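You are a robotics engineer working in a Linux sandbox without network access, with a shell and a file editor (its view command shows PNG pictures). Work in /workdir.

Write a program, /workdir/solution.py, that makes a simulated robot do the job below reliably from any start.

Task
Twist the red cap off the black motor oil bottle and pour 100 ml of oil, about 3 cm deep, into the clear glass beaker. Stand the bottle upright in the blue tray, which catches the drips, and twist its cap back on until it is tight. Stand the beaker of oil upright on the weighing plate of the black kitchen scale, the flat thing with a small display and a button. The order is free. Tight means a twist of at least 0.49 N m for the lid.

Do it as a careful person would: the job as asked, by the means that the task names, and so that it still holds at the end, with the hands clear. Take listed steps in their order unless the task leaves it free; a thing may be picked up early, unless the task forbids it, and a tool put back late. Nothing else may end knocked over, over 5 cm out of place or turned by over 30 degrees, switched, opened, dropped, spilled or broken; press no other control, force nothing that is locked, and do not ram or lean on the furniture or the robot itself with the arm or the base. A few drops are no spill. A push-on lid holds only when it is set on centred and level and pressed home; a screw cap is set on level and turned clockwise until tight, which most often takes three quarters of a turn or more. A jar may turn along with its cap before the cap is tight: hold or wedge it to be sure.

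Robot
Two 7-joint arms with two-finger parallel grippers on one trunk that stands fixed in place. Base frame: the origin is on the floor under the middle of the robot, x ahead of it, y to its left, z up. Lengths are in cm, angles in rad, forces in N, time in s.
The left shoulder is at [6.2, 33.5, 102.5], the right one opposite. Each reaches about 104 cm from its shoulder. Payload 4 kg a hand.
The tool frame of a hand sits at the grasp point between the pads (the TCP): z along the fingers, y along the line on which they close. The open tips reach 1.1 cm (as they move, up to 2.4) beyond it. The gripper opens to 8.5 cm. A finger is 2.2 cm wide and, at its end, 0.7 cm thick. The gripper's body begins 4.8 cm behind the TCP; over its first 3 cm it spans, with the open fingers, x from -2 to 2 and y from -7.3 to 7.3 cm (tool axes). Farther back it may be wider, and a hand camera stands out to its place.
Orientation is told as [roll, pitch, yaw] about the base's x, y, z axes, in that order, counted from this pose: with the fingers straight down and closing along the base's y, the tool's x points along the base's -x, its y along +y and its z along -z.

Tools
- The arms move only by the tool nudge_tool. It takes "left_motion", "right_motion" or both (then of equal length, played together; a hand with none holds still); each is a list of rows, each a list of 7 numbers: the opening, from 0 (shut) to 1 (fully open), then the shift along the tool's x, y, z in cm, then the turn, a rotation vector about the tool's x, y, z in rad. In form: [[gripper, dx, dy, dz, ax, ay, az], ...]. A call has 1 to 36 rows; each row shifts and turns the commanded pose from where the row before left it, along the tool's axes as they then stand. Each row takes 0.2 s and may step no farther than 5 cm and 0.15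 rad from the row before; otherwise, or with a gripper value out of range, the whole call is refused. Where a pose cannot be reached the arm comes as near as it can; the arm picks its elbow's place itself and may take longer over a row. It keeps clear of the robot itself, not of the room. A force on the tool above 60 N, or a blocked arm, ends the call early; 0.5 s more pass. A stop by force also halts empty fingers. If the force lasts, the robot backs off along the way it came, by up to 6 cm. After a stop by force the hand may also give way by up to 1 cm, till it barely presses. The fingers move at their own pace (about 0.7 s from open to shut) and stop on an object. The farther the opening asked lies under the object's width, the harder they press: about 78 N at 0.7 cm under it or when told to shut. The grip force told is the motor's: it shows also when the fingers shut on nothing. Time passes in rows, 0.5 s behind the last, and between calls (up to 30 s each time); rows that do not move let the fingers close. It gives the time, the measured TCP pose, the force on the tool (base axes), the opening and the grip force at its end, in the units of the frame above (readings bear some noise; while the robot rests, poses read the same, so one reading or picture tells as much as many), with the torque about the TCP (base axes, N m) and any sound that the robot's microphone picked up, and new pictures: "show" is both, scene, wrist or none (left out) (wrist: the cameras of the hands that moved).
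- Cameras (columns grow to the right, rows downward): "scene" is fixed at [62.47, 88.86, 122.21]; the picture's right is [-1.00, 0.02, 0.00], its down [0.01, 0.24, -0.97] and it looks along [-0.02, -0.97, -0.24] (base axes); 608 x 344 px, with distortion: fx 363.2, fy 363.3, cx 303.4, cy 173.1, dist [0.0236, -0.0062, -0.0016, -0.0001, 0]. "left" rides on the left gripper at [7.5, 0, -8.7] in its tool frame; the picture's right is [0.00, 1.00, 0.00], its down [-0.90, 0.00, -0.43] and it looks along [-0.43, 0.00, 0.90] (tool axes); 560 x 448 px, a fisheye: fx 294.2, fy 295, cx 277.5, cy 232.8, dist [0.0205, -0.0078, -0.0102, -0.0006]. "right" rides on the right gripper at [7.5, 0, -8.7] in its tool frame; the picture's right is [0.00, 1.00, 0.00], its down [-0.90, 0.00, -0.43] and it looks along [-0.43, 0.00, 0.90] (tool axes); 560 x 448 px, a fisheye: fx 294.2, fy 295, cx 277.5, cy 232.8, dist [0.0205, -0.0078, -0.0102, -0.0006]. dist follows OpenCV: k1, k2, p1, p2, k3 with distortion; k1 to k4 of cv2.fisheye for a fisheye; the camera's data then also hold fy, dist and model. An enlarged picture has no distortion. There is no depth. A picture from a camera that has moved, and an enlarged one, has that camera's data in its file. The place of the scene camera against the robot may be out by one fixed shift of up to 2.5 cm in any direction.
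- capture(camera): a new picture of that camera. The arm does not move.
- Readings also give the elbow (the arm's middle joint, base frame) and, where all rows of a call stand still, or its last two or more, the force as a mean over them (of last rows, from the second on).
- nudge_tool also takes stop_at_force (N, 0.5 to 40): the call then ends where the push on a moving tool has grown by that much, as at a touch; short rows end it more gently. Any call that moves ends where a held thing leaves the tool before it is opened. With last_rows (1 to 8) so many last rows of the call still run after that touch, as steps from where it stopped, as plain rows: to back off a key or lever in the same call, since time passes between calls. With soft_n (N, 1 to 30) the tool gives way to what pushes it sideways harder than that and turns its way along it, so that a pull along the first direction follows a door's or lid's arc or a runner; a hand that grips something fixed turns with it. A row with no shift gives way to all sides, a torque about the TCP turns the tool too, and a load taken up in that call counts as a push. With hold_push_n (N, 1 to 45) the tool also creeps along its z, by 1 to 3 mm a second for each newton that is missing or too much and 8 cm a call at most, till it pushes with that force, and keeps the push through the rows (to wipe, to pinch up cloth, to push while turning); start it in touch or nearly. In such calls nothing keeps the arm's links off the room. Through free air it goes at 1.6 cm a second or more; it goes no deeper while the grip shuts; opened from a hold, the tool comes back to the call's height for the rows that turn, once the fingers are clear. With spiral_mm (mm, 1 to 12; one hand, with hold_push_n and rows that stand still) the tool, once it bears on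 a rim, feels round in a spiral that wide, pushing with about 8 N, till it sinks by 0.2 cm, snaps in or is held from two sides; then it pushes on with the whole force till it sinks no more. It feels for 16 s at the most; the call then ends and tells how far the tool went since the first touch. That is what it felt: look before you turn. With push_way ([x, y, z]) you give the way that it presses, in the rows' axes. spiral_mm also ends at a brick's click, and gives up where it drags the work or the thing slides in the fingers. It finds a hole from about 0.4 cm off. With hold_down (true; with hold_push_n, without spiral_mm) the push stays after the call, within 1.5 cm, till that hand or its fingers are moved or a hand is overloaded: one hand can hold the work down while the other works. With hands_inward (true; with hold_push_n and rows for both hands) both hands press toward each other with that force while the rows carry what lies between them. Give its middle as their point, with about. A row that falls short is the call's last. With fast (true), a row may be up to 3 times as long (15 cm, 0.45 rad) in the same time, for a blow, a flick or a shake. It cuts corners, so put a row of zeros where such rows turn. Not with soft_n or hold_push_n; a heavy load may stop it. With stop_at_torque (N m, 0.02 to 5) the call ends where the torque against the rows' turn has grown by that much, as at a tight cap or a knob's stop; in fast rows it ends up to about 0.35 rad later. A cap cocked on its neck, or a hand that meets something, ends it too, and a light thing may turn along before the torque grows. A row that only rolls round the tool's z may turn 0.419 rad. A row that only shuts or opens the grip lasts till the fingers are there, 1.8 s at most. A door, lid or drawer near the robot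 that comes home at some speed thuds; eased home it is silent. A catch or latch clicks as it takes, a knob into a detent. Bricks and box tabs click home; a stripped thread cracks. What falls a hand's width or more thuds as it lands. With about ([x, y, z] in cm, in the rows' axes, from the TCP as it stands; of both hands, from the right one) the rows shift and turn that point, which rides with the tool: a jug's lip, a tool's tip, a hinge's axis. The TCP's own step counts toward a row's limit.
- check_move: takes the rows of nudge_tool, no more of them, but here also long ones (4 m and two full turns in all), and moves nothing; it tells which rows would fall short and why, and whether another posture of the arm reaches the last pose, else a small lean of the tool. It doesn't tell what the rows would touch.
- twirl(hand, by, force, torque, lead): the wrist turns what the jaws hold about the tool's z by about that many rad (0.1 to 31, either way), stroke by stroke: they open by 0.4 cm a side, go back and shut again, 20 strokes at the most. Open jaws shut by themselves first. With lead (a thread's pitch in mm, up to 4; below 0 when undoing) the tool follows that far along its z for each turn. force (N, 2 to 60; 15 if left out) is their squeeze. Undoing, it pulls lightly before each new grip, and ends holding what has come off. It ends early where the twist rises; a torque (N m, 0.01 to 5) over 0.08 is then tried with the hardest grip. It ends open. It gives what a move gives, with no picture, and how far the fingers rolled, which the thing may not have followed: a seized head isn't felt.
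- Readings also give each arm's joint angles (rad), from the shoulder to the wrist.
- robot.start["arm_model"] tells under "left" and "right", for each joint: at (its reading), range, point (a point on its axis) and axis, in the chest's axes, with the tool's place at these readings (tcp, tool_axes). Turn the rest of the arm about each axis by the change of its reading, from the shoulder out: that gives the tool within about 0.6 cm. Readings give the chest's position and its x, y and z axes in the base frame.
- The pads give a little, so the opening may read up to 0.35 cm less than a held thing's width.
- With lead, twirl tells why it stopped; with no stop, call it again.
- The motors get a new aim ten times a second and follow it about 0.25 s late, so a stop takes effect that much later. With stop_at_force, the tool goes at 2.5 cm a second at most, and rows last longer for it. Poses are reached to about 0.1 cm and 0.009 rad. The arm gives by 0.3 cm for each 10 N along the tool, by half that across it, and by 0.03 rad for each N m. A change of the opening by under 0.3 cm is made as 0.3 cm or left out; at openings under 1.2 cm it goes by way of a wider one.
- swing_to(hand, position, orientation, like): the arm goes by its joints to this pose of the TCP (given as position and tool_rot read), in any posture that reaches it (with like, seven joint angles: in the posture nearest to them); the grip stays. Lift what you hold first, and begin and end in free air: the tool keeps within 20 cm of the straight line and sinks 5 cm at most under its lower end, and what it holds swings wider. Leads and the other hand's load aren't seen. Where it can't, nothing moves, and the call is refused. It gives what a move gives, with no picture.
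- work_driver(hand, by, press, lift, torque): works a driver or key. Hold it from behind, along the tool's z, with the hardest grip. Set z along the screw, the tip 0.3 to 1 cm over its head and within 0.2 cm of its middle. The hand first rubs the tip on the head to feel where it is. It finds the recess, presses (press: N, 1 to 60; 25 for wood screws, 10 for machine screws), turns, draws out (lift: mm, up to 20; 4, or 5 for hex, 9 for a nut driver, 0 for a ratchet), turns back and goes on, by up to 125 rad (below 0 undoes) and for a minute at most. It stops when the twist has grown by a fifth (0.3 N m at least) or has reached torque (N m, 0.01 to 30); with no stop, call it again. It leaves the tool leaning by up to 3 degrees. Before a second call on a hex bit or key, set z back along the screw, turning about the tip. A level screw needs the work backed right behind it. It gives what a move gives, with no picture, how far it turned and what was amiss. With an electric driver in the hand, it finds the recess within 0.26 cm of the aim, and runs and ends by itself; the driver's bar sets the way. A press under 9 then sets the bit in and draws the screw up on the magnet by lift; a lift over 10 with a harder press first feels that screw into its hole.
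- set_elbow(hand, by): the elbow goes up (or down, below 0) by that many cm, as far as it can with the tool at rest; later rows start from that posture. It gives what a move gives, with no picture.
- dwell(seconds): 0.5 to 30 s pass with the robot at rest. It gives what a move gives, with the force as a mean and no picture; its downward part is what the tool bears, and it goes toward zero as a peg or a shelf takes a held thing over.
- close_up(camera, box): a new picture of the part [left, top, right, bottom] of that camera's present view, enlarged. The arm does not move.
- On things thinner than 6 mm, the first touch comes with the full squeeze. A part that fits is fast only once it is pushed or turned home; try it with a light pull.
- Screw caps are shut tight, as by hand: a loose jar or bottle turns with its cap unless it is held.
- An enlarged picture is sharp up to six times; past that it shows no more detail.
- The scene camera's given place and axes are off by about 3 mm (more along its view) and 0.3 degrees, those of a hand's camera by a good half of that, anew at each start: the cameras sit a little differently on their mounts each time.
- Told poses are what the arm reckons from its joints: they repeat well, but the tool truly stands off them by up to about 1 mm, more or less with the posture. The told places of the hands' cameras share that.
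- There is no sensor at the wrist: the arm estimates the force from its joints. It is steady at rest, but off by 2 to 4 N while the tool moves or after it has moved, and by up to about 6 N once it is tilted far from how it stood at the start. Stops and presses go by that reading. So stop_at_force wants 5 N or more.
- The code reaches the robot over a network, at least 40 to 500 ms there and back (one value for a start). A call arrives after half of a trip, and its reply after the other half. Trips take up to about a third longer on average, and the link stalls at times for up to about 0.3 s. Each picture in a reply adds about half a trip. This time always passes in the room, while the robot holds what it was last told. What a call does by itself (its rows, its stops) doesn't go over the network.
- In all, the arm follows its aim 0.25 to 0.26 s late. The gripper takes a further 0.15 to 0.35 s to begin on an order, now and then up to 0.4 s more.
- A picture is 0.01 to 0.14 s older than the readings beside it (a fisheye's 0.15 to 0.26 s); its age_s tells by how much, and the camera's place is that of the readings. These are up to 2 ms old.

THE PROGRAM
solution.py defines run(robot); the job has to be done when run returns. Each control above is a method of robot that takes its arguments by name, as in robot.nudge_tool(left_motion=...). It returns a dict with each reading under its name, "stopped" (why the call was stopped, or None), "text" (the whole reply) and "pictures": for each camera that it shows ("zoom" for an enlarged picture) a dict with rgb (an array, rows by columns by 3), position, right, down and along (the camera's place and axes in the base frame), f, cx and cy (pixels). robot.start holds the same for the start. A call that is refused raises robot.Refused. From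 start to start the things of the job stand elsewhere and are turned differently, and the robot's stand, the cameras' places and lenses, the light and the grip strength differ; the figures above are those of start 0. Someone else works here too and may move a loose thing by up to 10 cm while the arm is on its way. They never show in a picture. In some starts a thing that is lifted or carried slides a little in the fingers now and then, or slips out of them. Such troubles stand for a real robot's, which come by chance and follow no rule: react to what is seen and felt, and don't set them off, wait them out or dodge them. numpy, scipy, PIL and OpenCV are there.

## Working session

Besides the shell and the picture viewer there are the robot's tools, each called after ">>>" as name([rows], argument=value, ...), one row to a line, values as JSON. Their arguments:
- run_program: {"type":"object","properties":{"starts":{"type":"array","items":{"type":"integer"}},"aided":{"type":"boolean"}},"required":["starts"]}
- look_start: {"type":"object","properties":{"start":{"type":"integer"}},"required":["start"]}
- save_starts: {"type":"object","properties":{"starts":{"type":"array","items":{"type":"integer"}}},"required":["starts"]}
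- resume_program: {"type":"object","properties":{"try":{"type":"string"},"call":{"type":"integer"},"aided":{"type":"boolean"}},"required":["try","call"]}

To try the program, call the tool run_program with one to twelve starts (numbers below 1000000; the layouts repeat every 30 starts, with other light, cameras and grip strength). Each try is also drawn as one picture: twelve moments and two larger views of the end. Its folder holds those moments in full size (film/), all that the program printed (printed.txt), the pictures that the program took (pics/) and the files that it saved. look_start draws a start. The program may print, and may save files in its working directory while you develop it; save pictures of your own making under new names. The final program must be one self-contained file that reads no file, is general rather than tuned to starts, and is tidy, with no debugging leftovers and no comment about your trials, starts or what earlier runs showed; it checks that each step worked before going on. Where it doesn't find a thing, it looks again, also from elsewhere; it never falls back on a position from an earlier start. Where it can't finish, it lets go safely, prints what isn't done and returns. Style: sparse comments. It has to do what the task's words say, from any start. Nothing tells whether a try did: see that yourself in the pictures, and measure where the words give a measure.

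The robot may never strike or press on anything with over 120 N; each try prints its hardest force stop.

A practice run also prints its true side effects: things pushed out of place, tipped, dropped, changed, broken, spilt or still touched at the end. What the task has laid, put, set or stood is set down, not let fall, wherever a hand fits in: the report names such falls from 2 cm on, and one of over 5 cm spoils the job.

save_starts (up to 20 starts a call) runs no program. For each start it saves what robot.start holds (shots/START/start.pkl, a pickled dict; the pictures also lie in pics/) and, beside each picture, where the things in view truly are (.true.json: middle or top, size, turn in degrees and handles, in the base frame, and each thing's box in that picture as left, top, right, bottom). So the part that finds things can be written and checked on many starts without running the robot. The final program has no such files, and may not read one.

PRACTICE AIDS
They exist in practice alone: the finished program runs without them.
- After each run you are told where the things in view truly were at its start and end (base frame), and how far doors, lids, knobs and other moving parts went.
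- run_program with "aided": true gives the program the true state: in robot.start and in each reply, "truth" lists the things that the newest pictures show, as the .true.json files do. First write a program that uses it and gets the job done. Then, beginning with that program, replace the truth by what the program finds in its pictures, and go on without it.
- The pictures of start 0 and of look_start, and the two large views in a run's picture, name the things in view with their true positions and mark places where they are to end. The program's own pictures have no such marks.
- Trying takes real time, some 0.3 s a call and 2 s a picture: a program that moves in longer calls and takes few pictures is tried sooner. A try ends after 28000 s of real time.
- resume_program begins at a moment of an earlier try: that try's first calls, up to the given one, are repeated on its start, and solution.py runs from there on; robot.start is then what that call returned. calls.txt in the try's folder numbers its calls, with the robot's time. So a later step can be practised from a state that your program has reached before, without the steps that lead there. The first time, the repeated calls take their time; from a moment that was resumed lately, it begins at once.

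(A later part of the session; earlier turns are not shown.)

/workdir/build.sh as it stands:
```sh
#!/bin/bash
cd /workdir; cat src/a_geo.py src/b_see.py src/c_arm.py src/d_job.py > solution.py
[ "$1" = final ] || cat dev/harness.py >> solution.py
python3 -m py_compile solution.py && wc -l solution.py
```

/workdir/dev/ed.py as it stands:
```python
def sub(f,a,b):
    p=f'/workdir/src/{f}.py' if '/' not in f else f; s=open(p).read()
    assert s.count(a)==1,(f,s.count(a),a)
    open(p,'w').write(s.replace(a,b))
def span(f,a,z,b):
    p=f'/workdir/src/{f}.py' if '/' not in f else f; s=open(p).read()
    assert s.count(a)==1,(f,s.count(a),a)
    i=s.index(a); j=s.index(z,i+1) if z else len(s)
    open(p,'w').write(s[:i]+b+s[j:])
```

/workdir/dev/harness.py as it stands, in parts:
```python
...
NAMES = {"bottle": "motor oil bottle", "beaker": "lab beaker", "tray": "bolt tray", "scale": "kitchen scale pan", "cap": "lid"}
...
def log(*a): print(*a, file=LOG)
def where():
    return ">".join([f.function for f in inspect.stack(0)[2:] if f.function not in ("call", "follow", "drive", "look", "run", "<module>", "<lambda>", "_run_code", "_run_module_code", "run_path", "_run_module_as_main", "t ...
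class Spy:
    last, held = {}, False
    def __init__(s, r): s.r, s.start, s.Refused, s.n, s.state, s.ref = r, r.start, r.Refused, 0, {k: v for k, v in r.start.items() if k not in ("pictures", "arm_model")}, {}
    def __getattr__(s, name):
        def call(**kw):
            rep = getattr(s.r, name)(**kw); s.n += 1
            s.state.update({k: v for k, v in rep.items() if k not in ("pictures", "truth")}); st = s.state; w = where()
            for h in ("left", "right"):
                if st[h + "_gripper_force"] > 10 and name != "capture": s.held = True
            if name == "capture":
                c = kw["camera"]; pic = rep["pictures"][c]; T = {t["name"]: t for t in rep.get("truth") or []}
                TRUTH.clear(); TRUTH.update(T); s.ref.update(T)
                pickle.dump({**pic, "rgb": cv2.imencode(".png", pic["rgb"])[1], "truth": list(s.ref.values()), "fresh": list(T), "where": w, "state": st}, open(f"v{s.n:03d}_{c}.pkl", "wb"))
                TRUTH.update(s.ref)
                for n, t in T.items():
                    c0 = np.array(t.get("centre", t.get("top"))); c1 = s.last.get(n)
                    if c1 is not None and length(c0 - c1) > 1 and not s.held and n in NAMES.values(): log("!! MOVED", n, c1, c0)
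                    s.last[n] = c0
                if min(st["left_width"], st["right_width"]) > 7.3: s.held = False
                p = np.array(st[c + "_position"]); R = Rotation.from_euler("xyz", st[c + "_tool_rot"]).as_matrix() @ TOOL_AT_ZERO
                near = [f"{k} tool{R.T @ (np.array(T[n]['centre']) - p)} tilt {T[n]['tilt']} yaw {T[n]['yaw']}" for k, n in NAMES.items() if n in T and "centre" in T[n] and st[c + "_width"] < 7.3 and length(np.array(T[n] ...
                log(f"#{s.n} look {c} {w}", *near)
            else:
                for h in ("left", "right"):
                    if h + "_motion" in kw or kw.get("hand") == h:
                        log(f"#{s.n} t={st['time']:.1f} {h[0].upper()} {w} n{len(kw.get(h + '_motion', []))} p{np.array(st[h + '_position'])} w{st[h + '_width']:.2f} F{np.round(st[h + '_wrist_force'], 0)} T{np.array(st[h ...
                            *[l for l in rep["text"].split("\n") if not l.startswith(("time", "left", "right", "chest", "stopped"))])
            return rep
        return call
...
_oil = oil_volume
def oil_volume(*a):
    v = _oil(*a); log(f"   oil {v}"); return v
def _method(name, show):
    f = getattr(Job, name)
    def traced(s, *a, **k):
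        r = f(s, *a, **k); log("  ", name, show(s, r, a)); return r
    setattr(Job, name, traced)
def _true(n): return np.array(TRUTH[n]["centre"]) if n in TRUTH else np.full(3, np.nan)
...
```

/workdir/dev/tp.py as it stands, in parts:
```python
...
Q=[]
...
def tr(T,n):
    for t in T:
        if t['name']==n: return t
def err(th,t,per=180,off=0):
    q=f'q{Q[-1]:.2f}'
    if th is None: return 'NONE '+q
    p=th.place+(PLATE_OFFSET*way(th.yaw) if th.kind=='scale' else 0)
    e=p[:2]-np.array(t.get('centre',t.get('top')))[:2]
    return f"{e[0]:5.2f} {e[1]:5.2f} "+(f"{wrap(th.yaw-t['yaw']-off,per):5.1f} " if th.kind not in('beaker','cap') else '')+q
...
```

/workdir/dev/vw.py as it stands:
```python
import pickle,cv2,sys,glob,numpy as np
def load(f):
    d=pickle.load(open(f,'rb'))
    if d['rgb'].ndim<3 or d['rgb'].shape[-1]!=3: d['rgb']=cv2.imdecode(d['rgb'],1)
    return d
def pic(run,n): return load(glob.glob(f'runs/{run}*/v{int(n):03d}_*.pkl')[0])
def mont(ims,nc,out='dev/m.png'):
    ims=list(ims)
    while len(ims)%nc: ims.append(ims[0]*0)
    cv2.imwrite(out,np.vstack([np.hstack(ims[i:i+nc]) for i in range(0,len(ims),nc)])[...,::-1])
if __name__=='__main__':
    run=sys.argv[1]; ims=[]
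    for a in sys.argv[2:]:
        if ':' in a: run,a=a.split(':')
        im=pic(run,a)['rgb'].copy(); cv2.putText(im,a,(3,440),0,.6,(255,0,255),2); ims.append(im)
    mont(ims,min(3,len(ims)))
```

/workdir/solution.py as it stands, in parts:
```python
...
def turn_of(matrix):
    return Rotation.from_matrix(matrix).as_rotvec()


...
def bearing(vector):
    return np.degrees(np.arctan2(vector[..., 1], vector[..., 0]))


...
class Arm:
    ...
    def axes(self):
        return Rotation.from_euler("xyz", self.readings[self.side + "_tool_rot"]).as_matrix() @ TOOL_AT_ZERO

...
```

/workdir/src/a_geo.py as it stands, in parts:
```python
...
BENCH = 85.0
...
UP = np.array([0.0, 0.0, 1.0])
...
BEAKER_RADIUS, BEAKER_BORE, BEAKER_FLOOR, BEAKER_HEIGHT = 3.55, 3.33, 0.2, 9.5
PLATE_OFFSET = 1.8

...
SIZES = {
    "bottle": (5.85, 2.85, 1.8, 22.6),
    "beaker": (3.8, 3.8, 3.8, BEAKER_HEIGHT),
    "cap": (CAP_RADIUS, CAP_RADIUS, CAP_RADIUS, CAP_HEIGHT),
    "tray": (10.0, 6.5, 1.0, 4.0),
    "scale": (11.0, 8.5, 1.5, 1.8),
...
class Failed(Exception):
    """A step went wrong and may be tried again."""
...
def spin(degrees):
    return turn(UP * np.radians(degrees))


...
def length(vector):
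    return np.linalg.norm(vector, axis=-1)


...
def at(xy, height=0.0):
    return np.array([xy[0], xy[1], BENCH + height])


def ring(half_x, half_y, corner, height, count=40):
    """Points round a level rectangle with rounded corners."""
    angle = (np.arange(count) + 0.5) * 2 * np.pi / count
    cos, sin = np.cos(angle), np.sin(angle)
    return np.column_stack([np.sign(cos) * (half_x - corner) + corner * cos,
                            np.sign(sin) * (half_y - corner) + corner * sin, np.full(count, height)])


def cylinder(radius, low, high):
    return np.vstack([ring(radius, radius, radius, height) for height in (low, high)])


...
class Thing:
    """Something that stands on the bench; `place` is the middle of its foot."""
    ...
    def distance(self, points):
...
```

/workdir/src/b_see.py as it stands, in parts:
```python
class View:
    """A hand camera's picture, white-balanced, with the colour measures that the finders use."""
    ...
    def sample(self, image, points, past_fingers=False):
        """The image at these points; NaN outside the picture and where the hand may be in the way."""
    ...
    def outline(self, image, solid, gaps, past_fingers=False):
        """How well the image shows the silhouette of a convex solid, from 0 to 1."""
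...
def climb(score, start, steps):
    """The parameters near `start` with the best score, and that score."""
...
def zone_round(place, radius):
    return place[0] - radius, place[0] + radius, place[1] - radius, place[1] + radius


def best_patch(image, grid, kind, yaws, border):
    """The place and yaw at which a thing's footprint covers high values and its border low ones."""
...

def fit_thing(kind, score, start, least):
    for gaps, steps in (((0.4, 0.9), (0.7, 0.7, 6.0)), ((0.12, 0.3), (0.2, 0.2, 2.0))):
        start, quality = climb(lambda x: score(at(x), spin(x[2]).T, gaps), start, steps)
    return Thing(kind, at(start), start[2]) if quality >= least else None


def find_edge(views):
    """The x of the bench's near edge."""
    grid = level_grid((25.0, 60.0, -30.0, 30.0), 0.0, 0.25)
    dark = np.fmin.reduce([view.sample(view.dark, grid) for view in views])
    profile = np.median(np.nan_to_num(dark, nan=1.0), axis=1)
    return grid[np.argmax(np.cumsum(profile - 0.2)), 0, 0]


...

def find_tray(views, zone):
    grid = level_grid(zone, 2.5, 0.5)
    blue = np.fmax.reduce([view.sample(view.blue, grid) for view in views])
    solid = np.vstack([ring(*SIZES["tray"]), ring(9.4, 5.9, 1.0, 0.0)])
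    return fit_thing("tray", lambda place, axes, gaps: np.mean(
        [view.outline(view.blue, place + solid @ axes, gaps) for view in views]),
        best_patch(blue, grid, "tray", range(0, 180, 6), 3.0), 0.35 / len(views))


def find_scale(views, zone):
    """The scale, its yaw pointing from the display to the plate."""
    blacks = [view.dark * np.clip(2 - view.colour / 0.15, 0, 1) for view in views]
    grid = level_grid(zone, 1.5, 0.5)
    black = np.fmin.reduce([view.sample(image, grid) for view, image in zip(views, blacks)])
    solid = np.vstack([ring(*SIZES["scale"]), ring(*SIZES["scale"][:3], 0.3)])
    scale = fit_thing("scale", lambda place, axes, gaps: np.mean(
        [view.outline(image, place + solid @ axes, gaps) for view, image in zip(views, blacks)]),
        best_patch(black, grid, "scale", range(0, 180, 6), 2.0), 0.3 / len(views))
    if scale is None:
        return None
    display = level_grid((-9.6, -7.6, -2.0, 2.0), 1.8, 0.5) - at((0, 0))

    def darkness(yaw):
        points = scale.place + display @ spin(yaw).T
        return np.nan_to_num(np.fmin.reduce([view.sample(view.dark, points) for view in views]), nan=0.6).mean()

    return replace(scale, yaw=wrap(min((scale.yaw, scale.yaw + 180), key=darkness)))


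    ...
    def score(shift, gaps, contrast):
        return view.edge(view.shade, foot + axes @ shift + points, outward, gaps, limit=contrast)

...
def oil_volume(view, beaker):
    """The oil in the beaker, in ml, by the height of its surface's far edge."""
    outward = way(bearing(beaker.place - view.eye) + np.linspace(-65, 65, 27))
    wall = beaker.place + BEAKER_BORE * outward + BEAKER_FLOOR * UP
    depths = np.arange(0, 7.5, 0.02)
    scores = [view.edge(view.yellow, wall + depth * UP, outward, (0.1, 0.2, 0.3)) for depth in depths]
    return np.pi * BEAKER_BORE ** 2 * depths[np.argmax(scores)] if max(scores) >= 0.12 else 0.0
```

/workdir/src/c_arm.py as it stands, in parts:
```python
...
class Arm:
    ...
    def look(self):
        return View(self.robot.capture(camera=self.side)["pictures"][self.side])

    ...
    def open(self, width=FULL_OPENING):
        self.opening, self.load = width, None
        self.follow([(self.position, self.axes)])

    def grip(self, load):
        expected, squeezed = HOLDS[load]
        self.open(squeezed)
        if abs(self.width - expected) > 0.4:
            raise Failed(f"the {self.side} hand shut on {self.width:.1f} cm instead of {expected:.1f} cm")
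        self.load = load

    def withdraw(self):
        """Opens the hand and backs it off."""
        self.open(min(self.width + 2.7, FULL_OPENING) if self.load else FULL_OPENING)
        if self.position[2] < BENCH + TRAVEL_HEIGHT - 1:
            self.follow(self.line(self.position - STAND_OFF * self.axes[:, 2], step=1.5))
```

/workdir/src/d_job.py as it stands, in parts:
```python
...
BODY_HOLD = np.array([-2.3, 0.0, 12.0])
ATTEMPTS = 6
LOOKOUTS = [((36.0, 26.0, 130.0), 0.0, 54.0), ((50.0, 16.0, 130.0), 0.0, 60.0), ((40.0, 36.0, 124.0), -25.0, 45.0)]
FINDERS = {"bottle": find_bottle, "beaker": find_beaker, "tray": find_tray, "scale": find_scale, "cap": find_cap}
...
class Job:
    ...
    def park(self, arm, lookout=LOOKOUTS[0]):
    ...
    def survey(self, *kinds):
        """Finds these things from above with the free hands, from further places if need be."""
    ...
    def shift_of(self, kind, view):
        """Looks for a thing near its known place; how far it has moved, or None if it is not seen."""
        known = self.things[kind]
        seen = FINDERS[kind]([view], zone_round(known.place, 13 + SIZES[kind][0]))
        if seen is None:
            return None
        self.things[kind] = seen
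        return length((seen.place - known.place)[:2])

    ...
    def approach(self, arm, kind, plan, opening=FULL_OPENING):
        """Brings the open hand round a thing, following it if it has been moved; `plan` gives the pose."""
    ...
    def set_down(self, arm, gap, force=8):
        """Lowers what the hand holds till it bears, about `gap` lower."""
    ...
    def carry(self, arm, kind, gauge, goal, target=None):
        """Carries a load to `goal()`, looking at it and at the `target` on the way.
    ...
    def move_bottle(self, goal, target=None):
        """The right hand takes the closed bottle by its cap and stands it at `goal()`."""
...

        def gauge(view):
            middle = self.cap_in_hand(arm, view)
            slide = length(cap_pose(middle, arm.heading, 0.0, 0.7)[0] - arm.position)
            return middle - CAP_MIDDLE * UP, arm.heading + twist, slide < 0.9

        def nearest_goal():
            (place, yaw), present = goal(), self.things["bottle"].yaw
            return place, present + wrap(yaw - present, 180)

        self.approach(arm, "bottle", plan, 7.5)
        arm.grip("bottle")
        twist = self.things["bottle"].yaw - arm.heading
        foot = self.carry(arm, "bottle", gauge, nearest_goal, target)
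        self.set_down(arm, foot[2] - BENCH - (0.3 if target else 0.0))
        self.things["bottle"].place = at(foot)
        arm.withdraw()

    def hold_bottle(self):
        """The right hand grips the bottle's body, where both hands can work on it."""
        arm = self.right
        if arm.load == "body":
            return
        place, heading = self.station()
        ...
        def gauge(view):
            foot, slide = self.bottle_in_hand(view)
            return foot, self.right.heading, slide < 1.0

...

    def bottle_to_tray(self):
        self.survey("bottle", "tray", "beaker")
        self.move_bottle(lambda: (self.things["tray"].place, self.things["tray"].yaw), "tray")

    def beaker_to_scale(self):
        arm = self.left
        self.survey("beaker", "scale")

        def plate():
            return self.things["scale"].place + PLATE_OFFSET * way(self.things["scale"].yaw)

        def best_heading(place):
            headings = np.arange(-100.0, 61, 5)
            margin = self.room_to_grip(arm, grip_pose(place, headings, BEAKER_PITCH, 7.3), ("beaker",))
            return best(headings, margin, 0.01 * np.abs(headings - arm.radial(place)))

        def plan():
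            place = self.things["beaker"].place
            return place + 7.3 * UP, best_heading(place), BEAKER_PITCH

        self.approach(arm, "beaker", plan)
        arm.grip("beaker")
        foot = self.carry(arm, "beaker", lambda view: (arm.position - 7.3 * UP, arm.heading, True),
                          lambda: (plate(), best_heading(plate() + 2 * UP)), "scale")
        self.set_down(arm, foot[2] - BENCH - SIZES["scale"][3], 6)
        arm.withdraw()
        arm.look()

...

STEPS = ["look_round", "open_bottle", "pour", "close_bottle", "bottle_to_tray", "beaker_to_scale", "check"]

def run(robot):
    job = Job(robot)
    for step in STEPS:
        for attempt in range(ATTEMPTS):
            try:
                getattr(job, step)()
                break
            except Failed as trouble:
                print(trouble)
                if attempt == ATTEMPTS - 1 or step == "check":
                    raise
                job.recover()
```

View /workdir/dev/m.png

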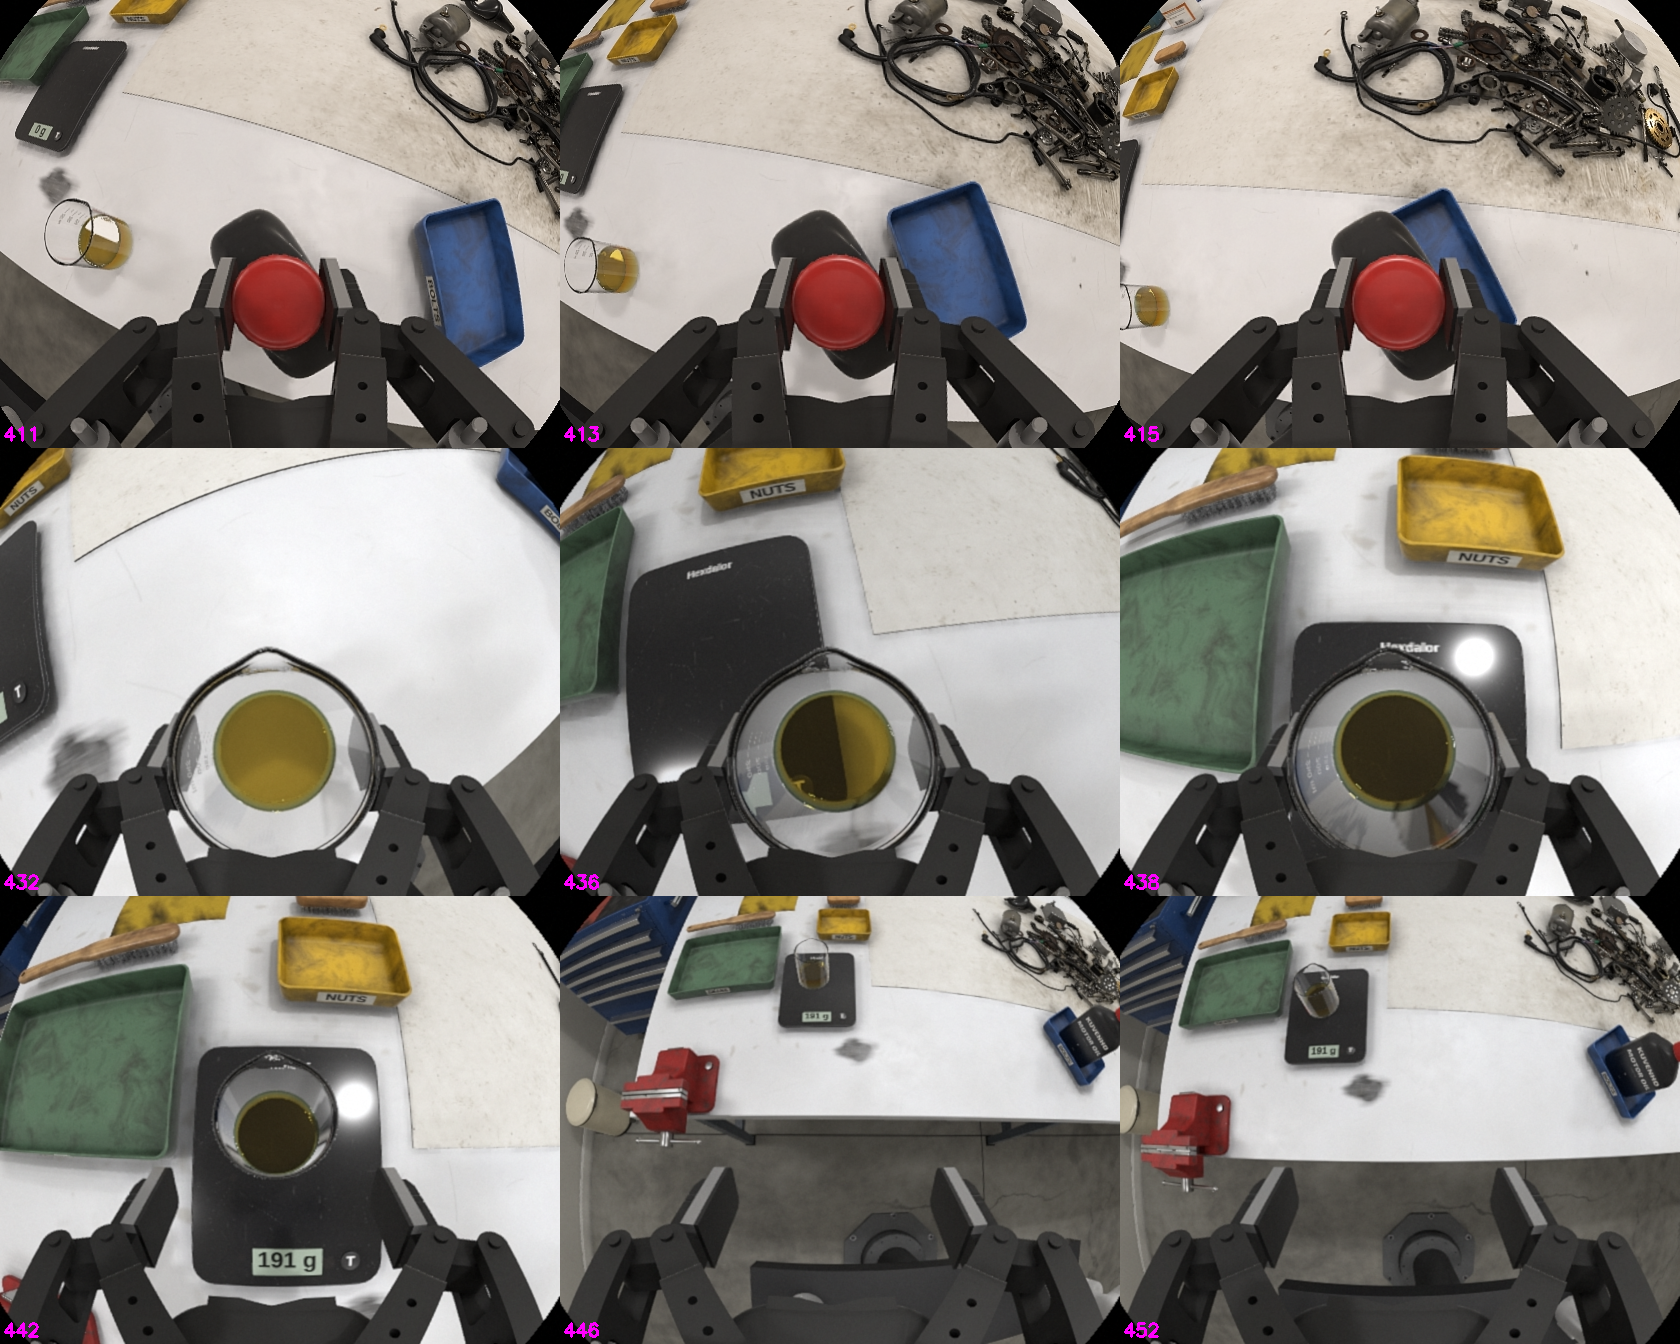

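```bash
cd /workdir && python3 - <<'E'
import sys; sys.path.insert(0,'dev')
from ed import *
J='d_job'; B='b_see'
sub(B,'blue = np.fmax.reduce([view.sample(view.blue, grid) for view in views])','blue = np.fmax.reduce([view.sample(view.blue, grid, True) for view in views])')
sub(B,'[view.outline(view.blue, place + solid @ axes, gaps) for view in views]),\n        best_patch(blue, grid, "tray", range(0, 180, 6), 3.0), 0.35 / len(views))','[view.outline(view.blue, place + solid @ axes, gaps, True) for view in views]),\n        best_patch(blue, grid, "tray", range(0, 180, 6), 3.0), 0.5 / len(views) ** 1.5)')
sub(B,'best_patch(black, grid, "scale", range(0, 180, 6), 2.0), 0.3 / len(views))','best_patch(black, grid, "scale", range(0, 180, 6), 2.0), 0.45 / len(views) ** 1.5)')
sub(B,'wall = beaker.place + BEAKER_BORE * outward + BEAKER_FLOOR * UP','wall = beaker.place + BEAKER_BORE * outward')
sub(B,'def oil_volume','''def find_oil(view, foot, depth):
    """The foot of the beaker near `foot`, by the oil in it as seen from above."""
    body = cylinder(BEAKER_BORE, BEAKER_FLOOR, BEAKER_FLOOR + depth)
    for gaps, step in (((0.5, 1.2), 0.8), ((0.1, 0.25), 0.2)):
        foot, quality = climb(lambda x: view.outline(view.yellow, x + body, gaps, True), foot, np.full(3, step))
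    return foot if quality >= 0.25 else None


def oil_volume''')
span(J,'        self.approach(arm, "beaker", plan)','STEPS = ','''        def gauge(view):
            held = arm.position - BEAKER_HOLD * UP
            foot = find_oil(view, held, depth)
            if foot is None:
                raise Failed("the beaker is not between the left fingers")
            return foot, arm.heading, length(foot - held) < 1.5

        depth = self.oil / (np.pi * BEAKER_BORE ** 2)
        self.approach(arm, "beaker", plan)
        arm.grip("beaker")
        foot = self.carry(arm, "beaker", gauge, lambda: (plate(), best_heading(plate() + 2 * UP)), "scale")
        self.set_down(arm, foot[2] - BENCH - SIZES["scale"][3], 6)
        arm.withdraw()
        view = arm.look()
        self.shift_of("scale", view)
        foot = find_oil(view, at(foot, SIZES["scale"][3]), depth)
        if foot is None or length((foot - plate())[:2]) > 3:
            raise Failed("the beaker is not on the weighing plate")
        self.park(arm)


''')
s=open('src/d_job.py').read().replace('BEAKER_PITCH, 7.3)','BEAKER_PITCH, BEAKER_HOLD)').replace('place + 7.3 * UP','place + BEAKER_HOLD * UP').replace('ATTEMPTS = 6\n','BEAKER_HOLD = 7.3\nATTEMPTS = 6\n').replace(', "check"]',']').replace(' or step == "check"','')
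open('src/d_job.py','w').write(s)
span(J,'    def bottle_to_tray','    def beaker_to_scale','''    def bottle_to_tray(self):
        for moves in range(2):
            self.survey("bottle", "tray", "beaker")
            bottle, tray = self.things["bottle"], self.things["tray"]
            if tray.distance(bottle.place + ring(*SIZES["bottle"][:3], -30.0) @ spin(bottle.yaw).T).max() < 0:
                return
            if not moves:
                self.move_bottle(lambda: (self.things["tray"].place, self.things["tray"].yaw), "tray")
        raise Failed("the bottle is not in the tray")

''')
sub(J,'''        self.survey("beaker", "scale")

        def plate''','''        self.survey("beaker", "scale")

        def plate''')
H='dev/harness.py'
sub(H,'''and not s.held and n in NAMES.values(): log("!! MOVED", n, c1, c0)''','''and n in NAMES.values() and n not in s.held: log("!! MOVED", n, c1, c0)''')
sub(H,'''                if min(st["left_width"], st["right_width"]) > 7.3: s.held = False
''','''                s.held = {n for n in s.held if n not in T} | s.holding()
''')
sub(H,'''            for h in ("left", "right"):
                if st[h + "_gripper_force"] > 10 and name != "capture": s.held = True
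''','''            s.held = s.held | s.holding()
''')
sub(H,'    last, held = {}, False\n','''    last, held = {}, set()
    def holding(s):
        st = s.state; out = set()
        if st["left_gripper_force"] > 10: out |= {"lab beaker"} if st["left_width"] > 6.2 else {"lid"}
        if st["right_gripper_force"] > 10: out |= {"motor oil bottle"} | ({"lid"} if st["right_width"] < 5 else set())
        return out
''')
sub(H,'def _method(','''_fo = find_oil
def find_oil(v, f, d):
    r = _fo(v, f, d); log("   find_oil", r, None if r is None else r + 4.7 * UP - _true("lab beaker")); return r
def _method(''')
E
./build.sh; rm dev/resume.json; python3 - <<'E'
import sys; sys.path.insert(0,'/workdir/dev')
from tp import *
from vw import *
for n in (432,434,436,438,442):
    d=pic('020',n); V=View(d); t=np.array(tr(d['truth'],'lab beaker')['centre'])-[0,0,4.7]
    print(n,[ (find_oil(V,t+o,3.0)-t,round(Q[-1],2)) for o in ([0,0,0],[.8,0,1],[-.8,.3,-1])], err(find_scale([V],zone_round([80,30],24)),tr(d['truth'],'kitchen scale pan'),360,90))
for n in (394,396,411,413,415,417):
    d=pic('020',n); V=View(d); print(n,err(find_tray([V],zone_round([70,-38],23)),tr(d['truth'],'bolt tray')))
E
python3 dev/tp.py | cut -c65-
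```

```text
1273 solution.py
432 [(array([-0.01,  0.21, -0.7 ]), np.float64(0.77)), (array([-0.  ,  0.22, -0.73]), np.float64(0.77)), (array([-0.  ,  0.21, -0.7 ]), np.float64(0.77))] NONE q0.27
434 [(array([-0.02,  0.17, -0.59]), np.float64(0.78)), (array([-0.02,  0.18, -0.59]), np.float64(0.78)), (array([-0.02,  0.18, -0.6 ]), np.float64(0.78))] NONE q0.30
436 [(array([-0.05,  0.1 , -0.84]), np.float64(0.79)), (array([-0.05,  0.1 , -0.83]), np.float64(0.79)), (array([-0.05,  0.11, -0.83]), np.float64(0.79))] NONE q0.32
438 [(array([-0.06,  0.13, -1.06]), np.float64(0.74)), (array([-0.07,  0.13, -1.04]), np.float64(0.74)), (array([-0.06,  0.13, -1.06]), np.float64(0.74))] NONE q0.10
442 [(array([ 0.25,  0.27, -1.33]), np.float64(0.66)), (array([ 0.25,  0.27, -1.34]), np.float64(0.66)), (array([ 0.24,  0.27, -1.33]), np.float64(0.66))] NONE q0.30
394 NONE q0.48
396 NONE q0.46
411 NONE q0.46
413 NONE q0.43
415 NONE q0.16
417 NONE q0.05
 | tray  0.09  0.39   0.4 q0.44 | sc -0.09  0.31   0.6 q0.43 0.7s
 | tray -0.21  0.49   0.5 q0.37 | sc  0.05  0.28   0.7 q0.36 0.7s
 | tray -0.11  0.12  -0.2 q0.44 | sc  0.11  0.03   0.5 q0.40 0.7s
 | tray  0.22  0.29   0.5 q0.51 | sc -0.03  0.33   0.8 q0.44 0.8s
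 | tray -0.06  0.74   0.9 q0.47 | sc -0.22  0.21   0.1 q0.38 0.8s
 | tray -0.38  0.56  -0.2 q0.38 | sc -0.16  0.33   1.1 q0.39 0.8s
 | tray  0.33  0.15  -0.3 q0.40 | sc  0.15 -0.10   0.4 q0.34 0.7s
 | tray  0.21  0.21   0.2 q0.35 | sc -0.29  0.14   0.2 q0.38 0.7s
 | tray -0.19  0.16   0.2 q0.42 | sc -0.29  0.50   1.0 q0.38 0.7s
 | tray  0.36  0.08   0.1 q0.36 | sc  0.05 -0.17  -0.0 q0.40 0.8s
```

```bash
cd /workdir && python3 - <<'E'
import sys; sys.path.insert(0,'dev')
from ed import *
J='d_job'; B='b_see'
span(B,'def fit_thing','def find_edge','''def fit_thing(kind, score, start, least, known=None):
    """The pose near `start` that scores best; a known pose is kept unless that one is clearly better."""
    coarse, fine = (0.4, 0.9), (0.12, 0.3)
    start, quality = climb(lambda x: score(at(x), spin(x[2]).T, coarse), start, (0.7, 0.7, 6.0))
    if known and score(known.place, spin(known.yaw).T, coarse) > max(0.6 * quality, least):
        return known
    start, quality = climb(lambda x: score(at(x), spin(x[2]).T, fine), start, (0.2, 0.2, 2.0))
    return Thing(kind, at(start), start[2]) if quality >= least else None


''')
sub(B,'def find_tray(views, zone):','def find_tray(views, zone, known=None):')
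sub(B,'0.5 / len(views) ** 1.5)','0.35 / len(views), known)')
sub(B,'def find_scale(views, zone):','def find_scale(views, zone, known=None):')
sub(B,'0.45 / len(views) ** 1.5)','0.3 / len(views), known)')
sub(B,'''    if scale is None:
        return None
    display''','''    if scale is None or scale is known:
        return scale
    display''')
sub(B,'wall = beaker.place + BEAKER_BORE * outward','wall = beaker.place + OIL_SHOWN * outward + BEAKER_FLOOR * UP')
sub(B,'body = cylinder(BEAKER_BORE, BEAKER_FLOOR, BEAKER_FLOOR + depth)','body = cylinder(OIL_SHOWN, BEAKER_FLOOR, BEAKER_FLOOR + depth)')
sub('a_geo','PLATE_OFFSET =','OIL_SHOWN = 3.15  # the radius within the meniscus\nPLATE_OFFSET =')
sub(J,'''        seen = FINDERS[kind]([view], zone_round(known.place, 13 + SIZES[kind][0]))
''','''        hint = [known] if kind in ("tray", "scale") else []
        seen = FINDERS[kind]([view], zone_round(known.place, 13 + SIZES[kind][0]), *hint)
''')
E
./build.sh; python3 - <<'E'
import sys; sys.path.insert(0,'/workdir/dev')
from tp import *
from vw import *
for n in (432,434,436,438,442):
    d=pic('020',n); V=View(d); t=np.array(tr(d['truth'],'lab beaker')['centre'])-[0,0,4.7]
    print(n,find_oil(V,t,3.0)-t, [err(find_scale([V],zone_round([80,30],24),Thing('scale',at(k),1.)),tr(d['truth'],'kitchen scale pan'),360,90) for k in((80.07,30.8),(75,27))])
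for n in (394,396,411,413,415,417):
    d=pic('020',n); V=View(d); print(n,[err(find_tray([V],zone_round([70,-38],23),Thing('tray',at(k),31.)),tr(d['truth'],'bolt tray')) for k in ((70.06,-37.55),(67,-36))])
d=pic('019',310); print(d['where'],oil_volume(View(d),Thing('beaker',at((60.2,7.75)))))
E
ls runs/019_start0/v30*left*
```

```text
1279 solution.py
432 [0.05 0.17 0.18] [' 0.07  0.43   1.0 q0.37', 'NONE q0.27']
434 [0.04 0.15 0.28] [' 0.07  0.43   1.0 q0.44', 'NONE q0.30']
436 [0.01 0.09 0.06] [' 0.07  0.43   1.0 q0.39', ' 0.62  0.87 -90.4 q0.32']
438 [ 0.    0.12 -0.15] ['NONE q0.10', 'NONE q0.10']
442 [ 0.05  0.25 -0.06] [' 0.07  0.43   1.0 q0.34', 'NONE q0.30']
394 [' 0.16  0.35   0.0 q0.70', ' 0.14  0.47  -0.1 q0.48']
396 [' 0.16  0.35   0.0 q0.69', ' 0.18  0.35   0.1 q0.46']
411 [' 0.16  0.35   0.0 q0.69', ' 0.14  0.46  -0.1 q0.46']
413 [' 0.16  0.35   0.0 q0.65', ' 0.05  0.44  -0.0 q0.43']
415 [' 0.16  0.35   0.0 q0.25', 'NONE q0.16']
417 [' 0.16  0.35   0.0 q0.08', 'NONE q0.05']
runs/019_start0/v301_left.pkl
runs/019_start0/v305_left.pklTraceback (most recent call last):
  File "<stdin>", line 9, in <module>
  File "/workdir/dev/vw.py", line 6, in pic
    def pic(run,n): return load(glob.glob(f'runs/{run}*/v{int(n):03d}_*.pkl')[0])
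                                ~~~~~~~~~~~~~~~~~~~~~~~~~~~~~~~~~~~~~~~~~~~~~^^^
IndexError: list index out of range
```

>>> run_program(starts=[1,2,3,4,5,6], aided=true)

```text
start 1: the program ran to its end; ended at 326 s after 281 calls; force stops 0; side effects: oil bottle is still touched; picture: runs/021_start1/film.png
truly, at the start (base frame, cm): motor oil bottle middle [56.6, -5.6, 96.1], turned -144.0 degrees; lab beaker middle [57.8, 10.3, 89.7], turned 26.0 degrees; bolt tray top [63.3, -41.2, 85.2], turned 61.0 degrees; kitchen scale pan top [69.8, 29.0, 86.8], turned -90.0 degrees; lid middle [56.6, -5.6, 106.5], turned -144.0 degrees; kitchen scale tare button middle [59.4, 23.5, 86.9], slid to -0.0 (shut 0.0, open 0.2)
truly, at the end (base frame, cm): motor oil bottle middle [62.4, -2.0, 96.2], turned -118.0 degrees; lab beaker middle [57.8, 10.3, 89.7], turned 26.0 degrees; bolt tray top [63.3, -41.2, 85.2], turned 61.0 degrees; kitchen scale pan top [69.8, 29.0, 86.8], turned -90.0 degrees; lid middle [73.5, 3.9, 86.1], turned 101.0 degrees; kitchen scale tare button middle [59.4, 23.5, 86.9], slid to -0.0 (shut 0.0, open 0.2); kitchen scale middle [68.0, 29.0, 85.9], turned -90.0 degrees; yellow nut tray middle [90.0, 23.0, 86.7], turned -90.0 degrees; blue bolt tray middle [63.3, -41.2, 87.0], turned 61.0 degrees; nail brush middle [102.0, 23.0, 86.7], turned -85.0 degrees
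truly, parts that move: kitchen scale tare button slides from 0 (shut) to 2 (open) mm: -0 at the start, -0 to -0 on the way, -0 at the end; vice jaw slides from 0 (shut) to 80 (open) mm: 0 at the start, 0 to 0 on the way, 0 at the end; vice screw bar turns from 0 (shut) to 200 (open) degrees: 0 at the start, 0 to 0 on the way, 0 at the end
the left arm did not get through: out of reach
the left arm did not get through: out of reach
the left arm did not get through: out of reach
the left arm did not get through: out of reach
the left arm did not get through: out of reach
the left arm did not get through: out of reach
e(self.line(position, heading, pitch, step))
    ~~~~~~~~~~^^^^^^^^^^^^^^^^^^^^^^^^^^^^^^^^^^^^^^^^^^^
  File "solution.py", line 498, in drive
    raise Failed(f"the {self.side} arm did not get through: {stopped or 'out of reach'}")
<run_path>.Failed: the left arm did not get through: out of reach

start 2: the program ran to its end; ended at 139 s after 69 calls; force stops 0; side effects: oil bottle is still touched; oil bottle/cap is still touched; picture: runs/021_start2/film.png
truly, at the start (base frame, cm): motor oil bottle middle [51.6, -7.0, 96.1], turned 130.0 degrees; lab beaker middle [57.7, 13.3, 89.7], turned 2.0 degrees; bolt tray top [65.0, -22.8, 85.2], turned 170.0 degrees; kitchen scale pan top [62.6, 29.0, 86.8], turned -90.0 degrees; lid middle [51.6, -7.0, 106.5], turned 130.0 degrees; kitchen scale tare button middle [52.2, 23.5, 86.9], slid to -0.0 (shut 0.0, open 0.2); kitchen scale middle [60.8, 29.0, 85.9], turned -90.0 degrees; vice jaw middle [46.5, 55.0, 92.0], slid to 0.0 (shut 0.0, open 8.0); vice screw bar middle [39.0, 55.0, 89.6], turned to 0.0 degrees (shut 0.0, open 200.0)
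truly, at the end (base frame, cm): motor oil bottle middle [63.9, -0.3, 96.2], turned -171.0 degrees; lab beaker middle [57.7, 13.3, 89.7], turned 2.0 degrees; bolt tray top [65.0, -22.8, 85.2], turned 170.0 degrees; kitchen scale pan top [62.6, 29.0, 86.8], turned -90.0 degrees; lid middle [54.5, -12.3, 112.6], turned 134.0 degrees; blue bolt tray middle [65.0, -22.8, 87.0], turned 170.0 degrees; kitchen scale tare button middle [52.2, 23.5, 86.9], slid to -0.0 (shut 0.0, open 0.2); kitchen scale middle [60.8, 29.0, 85.9], turned -90.0 degrees; yellow nut tray middle [82.8, 23.0, 86.7], turned -90.0 degrees; nail brush middle [94.8, 23.0, 86.7], turned -85.0 degrees; booted cable terminal middle [99.2, -22.9, 86.2], turned 51.0 degrees
truly, parts that move: kitchen scale tare button slides from 0 (shut) to 2 (open) mm: -0 at the start, -0 to -0 on the way, -0 at the end; vice jaw slides from 0 (shut) to 80 (open) mm: 0 at the start, 0 to 0 on the way, 0 at the end; vice screw bar turns from 0 (shut) to 200 (open) degrees: 0 at the start, 0 to 0 on the way, 0 at the end
the left arm did not get through: out of reach
e(self.line(position, heading, pitch, step))
    ~~~~~~~~~~^^^^^^^^^^^^^^^^^^^^^^^^^^^^^^^^^^^^^^^^^^^
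  File "solution.py", line 498, in drive
    raise Failed(f"the {self.side} arm did not get through: {stopped or 'out of reach'}")
<run_path>.Failed: the left arm did not get through: out of reach

start 3: the program ran to its end; ended at 136 s after 71 calls; force stops 0; side effects: oil bottle is still touched; picture: runs/021_start3/film.png
truly, at the start (base frame, cm): motor oil bottle middle [66.2, -14.5, 96.1], turned 14.0 degrees; lab beaker middle [69.4, -1.6, 89.7], turned 108.0 degrees; bolt tray top [54.0, -37.0, 85.2], turned -44.0 degrees; kitchen scale pan top [72.1, 24.0, 86.8], turned -90.0 degrees; lid middle [66.2, -14.5, 106.5], turned 14.0 degrees; kitchen scale tare button middle [61.7, 18.5, 86.9], slid to -0.0 (shut 0.0, open 0.2)
truly, at the end (base frame, cm): motor oil bottle middle [58.0, -8.3, 96.2], turned 60.0 degrees; lab beaker middle [69.4, -1.6, 89.7], turned 108.0 degrees; bolt tray top [54.0, -37.0, 85.2], turned -44.0 degrees; kitchen scale pan top [72.1, 24.0, 86.8], turned -90.0 degrees; lid middle [58.0, -8.3, 106.6], turned 60.0 degrees; blue bolt tray middle [54.0, -37.0, 87.0], turned -44.0 degrees; kitchen scale tare button middle [61.7, 18.5, 86.9], slid to -0.0 (shut 0.0, open 0.2); kitchen scale middle [70.3, 24.0, 85.9], turned -90.0 degrees
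truly, parts that move: kitchen scale tare button slides from 0 (shut) to 2 (open) mm: -0 at the start, -0 to -0 on the way, -0 at the end
the left arm did not get through: out of reach
the left arm did not get through: out of reach
the left arm did not get through: out of reach
the left arm did not get through: out of reach
the left arm did not get through: out of reach
the left arm did not get through: out of reach
e(self.line(position, heading, pitch, step))
    ~~~~~~~~~~^^^^^^^^^^^^^^^^^^^^^^^^^^^^^^^^^^^^^^^^^^^
  File "solution.py", line 498, in drive
    raise Failed(f"the {self.side} arm did not get through: {stopped or 'out of reach'}")
<run_path>.Failed: the left arm did not get through: out of reach

start 4: the program ran to its end; ended at 52 s after 24 calls; force stops 0; side effects: none; picture: runs/021_start4/film.png
truly, at the start (base frame, cm): motor oil bottle middle [54.4, -14.0, 96.1], turned 92.0 degrees; lab beaker middle [70.0, 6.5, 89.7], turned 120.0 degrees; bolt tray top [54.1, -31.7, 85.2], turned 12.0 degrees; kitchen scale pan top [76.8, 26.9, 86.8], turned -90.0 degrees; lid middle [54.4, -14.0, 106.5], turned 92.0 degrees; blue bolt tray middle [54.1, -31.7, 87.0], turned 12.0 degrees
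truly, at the end (base frame, cm): motor oil bottle middle [61.9, -4.3, 96.1], turned 179.0 degrees; lab beaker middle [70.0, 6.5, 89.7], turned 120.0 degrees; bolt tray top [54.1, -31.7, 85.2], turned 12.0 degrees; kitchen scale pan top [76.8, 26.9, 86.8], turned -90.0 degrees; lid middle [61.9, -4.3, 106.5], turned 179.0 degrees
truly, parts that move: kitchen scale tare button slides from 0 (shut) to 2 (open) mm: -0 at the start, -0 to -0 on the way, -0 at the end
e 1200, in call
    rep = getattr(s.r, name)(**kw); s.n += 1
           ~~~~~~~~~~~~^^
Refused: it found no way there; nothing moved

start 5: the program ran to its end; ended at 396 s after 324 calls; force stops 0; side effects: none; picture: runs/021_start5/film.png
truly, at the start (base frame, cm): motor oil bottle middle [51.6, -12.4, 96.1], turned -129.0 degrees; lab beaker middle [52.9, 4.2, 89.7], turned 9.0 degrees; bolt tray top [59.0, -37.4, 85.2], turned -165.0 degrees; kitchen scale pan top [60.4, 24.0, 86.8], turned -90.0 degrees; lid middle [51.6, -12.4, 106.5], turned -129.0 degrees; kitchen scale tare button middle [50.0, 18.5, 86.9], slid to -0.0 (shut 0.0, open 0.2); kitchen scale middle [58.6, 24.0, 85.9], turned -90.0 degrees
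truly, at the end (base frame, cm): motor oil bottle middle [58.4, -37.1, 96.5], turned -162.0 degrees; lab beaker middle [60.0, 24.2, 91.5], turned 30.0 degrees; bolt tray top [59.0, -37.4, 85.2], turned -165.0 degrees; kitchen scale pan top [60.4, 24.0, 86.8], turned -90.0 degrees; lid middle [58.4, -37.1, 106.9], turned -117.0 degrees
truly, parts that move: kitchen scale tare button slides from 0 (shut) to 2 (open) mm: -0 at the start, -0 to -0 on the way, -0 at the end; vice jaw slides from 0 (shut) to 80 (open) mm: 0 at the start, 0 to 0 on the way, 0 at the end; vice screw bar turns from 0 (shut) to 200 (open) degrees: 0 at the start, 0 to 0 on the way, 0 at the end
the bottle has slid in the right hand

start 6: the program ran to its end; ended at 461 s after 285 calls; force stops 0; side effects: none; picture: runs/021_start6/film.png
truly, at the start (base frame, cm): motor oil bottle middle [74.9, -5.6, 96.1], turned 49.0 degrees; lab beaker middle [71.0, 16.3, 89.7], turned 121.0 degrees; bolt tray top [63.2, -29.3, 85.2], turned 68.0 degrees; kitchen scale pan top [67.1, 34.0, 86.8], turned -90.0 degrees; kitchen scale tare button middle [56.7, 28.5, 86.9], slid to -0.0 (shut 0.0, open 0.2); lid middle [74.9, -5.6, 106.5], turned 49.0 degrees
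truly, at the end (base frame, cm): motor oil bottle middle [63.3, -29.7, 96.5], turned 67.0 degrees; lab beaker middle [67.4, 34.1, 91.5], turned 135.0 degrees; kitchen scale pan top [67.1, 34.0, 86.8], turned -90.0 degrees; lid middle [63.3, -29.7, 106.9], turned 136.0 degrees
truly, parts that move: kitchen scale tare button slides from 0 (shut) to 2 (open) mm: -0 at the start, -0 to -0 on the way, -0 at the end; vice jaw slides from 0 (shut) to 80 (open) mm: 0 at the start, 0 to 0 on the way, 0 at the end; vice screw bar turns from 0 (shut) to 200 (open) degrees: 0 at the start, 0 to 0 on the way, 0 at the end
```

```bash
cd /workdir; cat > dev/sum.sh <<'E'
#!/bin/bash
for d in /workdir/runs/$1*; do echo "--- $(basename $d)"; grep -E "^(!!|Traceback|END)|heard" $d/log.txt | sed -E 's/ p\[.*heard/ heard/; s/[a-z_]+>//g' | cut -c1-130 | head -${N:-12}; echo "   oil: $(grep '  oil' $d/log.txt | awk '$2>0{printf "%.0f ", $2}')"; done
E
chmod +x dev/sum.sh; dev/sum.sh 021
```

```text
--- 021_start1
!! FAILED the left arm did not get through: out of reach
!! FAILED the left arm did not get through: out of reach
!! FAILED the left arm did not get through: out of reach
!! FAILED the left arm did not get through: out of reach
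!! FAILED the left arm did not get through: out of reach
!! FAILED the left arm did not get through: out of reach
Traceback (most recent call last):
END
   oil: 40 55 57 59 65 76 83 87 90 91 93 97 99 102 99 
--- 021_start2
!! FAILED the left arm did not get through: out of reach
Traceback (most recent call last):
Traceback (most recent call last):
END
   oil: 
--- 021_start3
!! FAILED the left arm did not get through: out of reach
!! FAILED the left arm did not get through: out of reach
!! FAILED the left arm did not get through: out of reach
!! FAILED the left arm did not get through: out of reach
!! FAILED the left arm did not get through: out of reach
!! FAILED the left arm did not get through: out of reach
Traceback (most recent call last):
END
   oil: 
--- 021_start4
!! FAILED it found no way there; nothing moved
Traceback (most recent call last):
END
   oil: 
--- 021_start5
!! FAILED the bottle has slid in the right hand
END
   oil: 26 42 43 44 47 57 68 72 73 75 78 82 87 91 92 93 95 96 98 105 102 
--- 021_start6
END
   oil: 20 34 41 48 60 74 88 93 95 97 100 105 103 
```

```bash
cd /workdir && for s in 1 2 3 4; do echo "--- $s"; grep -E "station|pour_heading" runs/021_start$s/log.txt | head -3 | tr '\n' ' '; echo; grep -m1 -B5 "FAILED" runs/021_start$s/log.txt | grep -v "^ " | sed -E 's/ T\[[^]]*\]//; s/ +/ /g' | cut -c1-330; done
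```

```text
--- 1
   pour_heading 25.0    station (array([60.5, -4. , 85. ]), np.float64(60.0))    pour_heading 10.0 
#193 look right close_bottle>stand_bottle>bottle_in_hand
#194 t=229.7 R close_bottle>stand_bottle>move n1 p[61.59 -3.62 97.02] w8.52 F[-0. 3. 0.] q[ 0.6 0.8 0.7 2. 1. -1.5 -0.6]
#195 t=231.9 R close_bottle>stand_bottle>grip>open n1 p[61.59 -3.65 97.04] w5.76 F[-1. 2. 4.] q[ 0.6 0.8 0.7 2. 1. -1.5 -0.6]
#196 t=235.1 L close_bottle>take_cap>approach>travel>move n9 p[ 70.97 10.89 113.95] w6.68 F[0. 0. 0.] q[ 0. 1.1 -1.2 0.1 0.5 1.8 1.1]
!! FAILED the left arm did not get through: out of reach
--- 2
   pour_heading 25.0    station (array([63.75,  0.  , 85.  ]), np.float64(10.0))    pour_heading 25.0 
#60 look right open_bottle>uncap>neck_place>bottle_in_hand bottle tool[-0.26 0.02 2.69] tilt 0 yaw -171.0
#61 t=129.8 L open_bottle>lay_cap_aside>travel>rise>move n1 p[ 63.12 -0.7 113.96] w3.96 F[-1. 3. -2.] q[ 0.7 0.7 -0.2 0.7 0.8 1.5 -1.3]
#62 t=131.8 L open_bottle>lay_cap_aside>travel>move n10 p[ 53.98 -12.47 114.06] w3.96 F[-2. 2. -2.] q[ 0.9 0.7 -0.2 0.7 0.8 1.6 -1.3]
!! FAILED the left arm did not get through: out of reach
--- 3
   pour_heading 25.0    station (array([58., -8., 85.]), np.float64(60.0)) 
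#28 t=79.5 L open_bottle>uncap>reach_cap_on_bottle>approach>travel>move n13 p[ 52.58 -8.66 115.04] w6.53 F[-0. -0. -0.] q[ 0.8 0.6 -0.4 0.9 0.9 1.6 -1.4]
#29 t=81.3 L open_bottle>uncap>reach_cap_on_bottle>approach>travel>move n1 p[ 52.6 -8.67 114.9 ] w6.53 F[-1. 0. 0.] q[ 0.8 0.6 -0.4 0.9 0.9 1.6 -1.4]
#30 look left open_bottle>uncap>reach_cap_on_bottle>approach
#31 t=82.8 L open_bottle>uncap>reach_cap_on_bottle>approach>move n1 p[ 52.6 -8.67 114.91] w6.53 F[-1. 0. 0.] q[ 0.8 0.6 -0.4 0.9 0.9 1.6 -1.4]
!! FAILED the left arm did not get through: out of reach
--- 4
   pour_heading 25.0    station (array([61.5, -4. , 85. ]), np.float64(0.0)) 
#20 t=47.2 R open_bottle>hold_bottle>move_bottle>withdraw n6 p[ 59.89 -9.03 113.94] w6.60 F[-0. 2. -1.] q[-0.4 0.6 -1. 1.2 0.1 1.1 0.7]
#21 look right open_bottle>hold_bottle
#22 t=50.5 R open_bottle>hold_bottle>park>travel>move n12 p[ 36.02 -26.03 129.92] w6.60 F[2. 0. 0.] q[-1. -0.6 -0.4 1.5 -0.6 1.6 0.4]
#23 t=51.3 R open_bottle>hold_bottle>park>travel>move n1 p[ 36.03 -26.01 130.02] w6.60 F[ 1. -0. 1.] q[-1. -0.5 -0.5 1.5 -0.6 1.6 0.4]
!! FAILED it found no way there; nothing moved
```

```bash
cd /workdir && ls dev; python3 - <<'E'
import pickle,numpy as np
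d=pickle.load(open('shots/0/start.pkl','rb'))
for s in('left','right'):
    m=d['arm_model'][s]; print(s,m.keys() if isinstance(m,dict) else type(m))
    for j in m['joints']: print(j)
E
cat >> dev/harness.py <<'E'
_drive = Arm.drive
def _drv(s, poses, **o):
    try: return _drive(s, poses, **o)
    except Failed as e:
        if "reach" in str(e):
            p, R = poses[-1]; row = [float(x) for x in (s.opening / 8.5, *(s.axes.T @ (p - s.position)), *turn_of(s.axes.T @ R))]
            log("!! target", p, f"h{bearing(R[:, 1]) + 90:.0f} at", s.position, f"h{s.heading:.0f} p{s.pitch:.0f}", s.robot.r.check_move(**{s.side + "_motion": [row]})["text"].replace("\n", " | ")); s.robot.n += 1
        raise
Arm.drive = _drv
E
sed -i 's/"traced", "attempt")/"traced", "_drv")/' dev/harness.py; ./build.sh; sed -i 's/^ATTEMPTS = 6/ATTEMPTS = 1/' solution.py
```

```text
cal.py
cal2.py
cal3.py
cal4.py
cal5.py
e1.py
e10.py
e11.py
e12.py
e2.py
e3.py
e4.py
e5.py
e6.py
e7.py
e8.py
e9.py
ed.py
harness.py
lg.sh
lib0.py
lv.py
m.png
m_scene_0.png
m_scene_10.png
m_sl.png
m_sr.png
mont.py
ortho.py
ov.py
plan.py
pourlib.py
prof.py
reach.py
sum.sh
summ.py
tcap.py
tneck.py
tneck2.py
toil.py
tp.py
trim.py
vw.py
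left dict_keys(['at', 'range', 'point', 'axis', 'slides', 'tcp', 'tool_axes'])
1288 solution.pyTraceback (most recent call last):
  File "<stdin>", line 5, in <module>
KeyError: 'joints'
```

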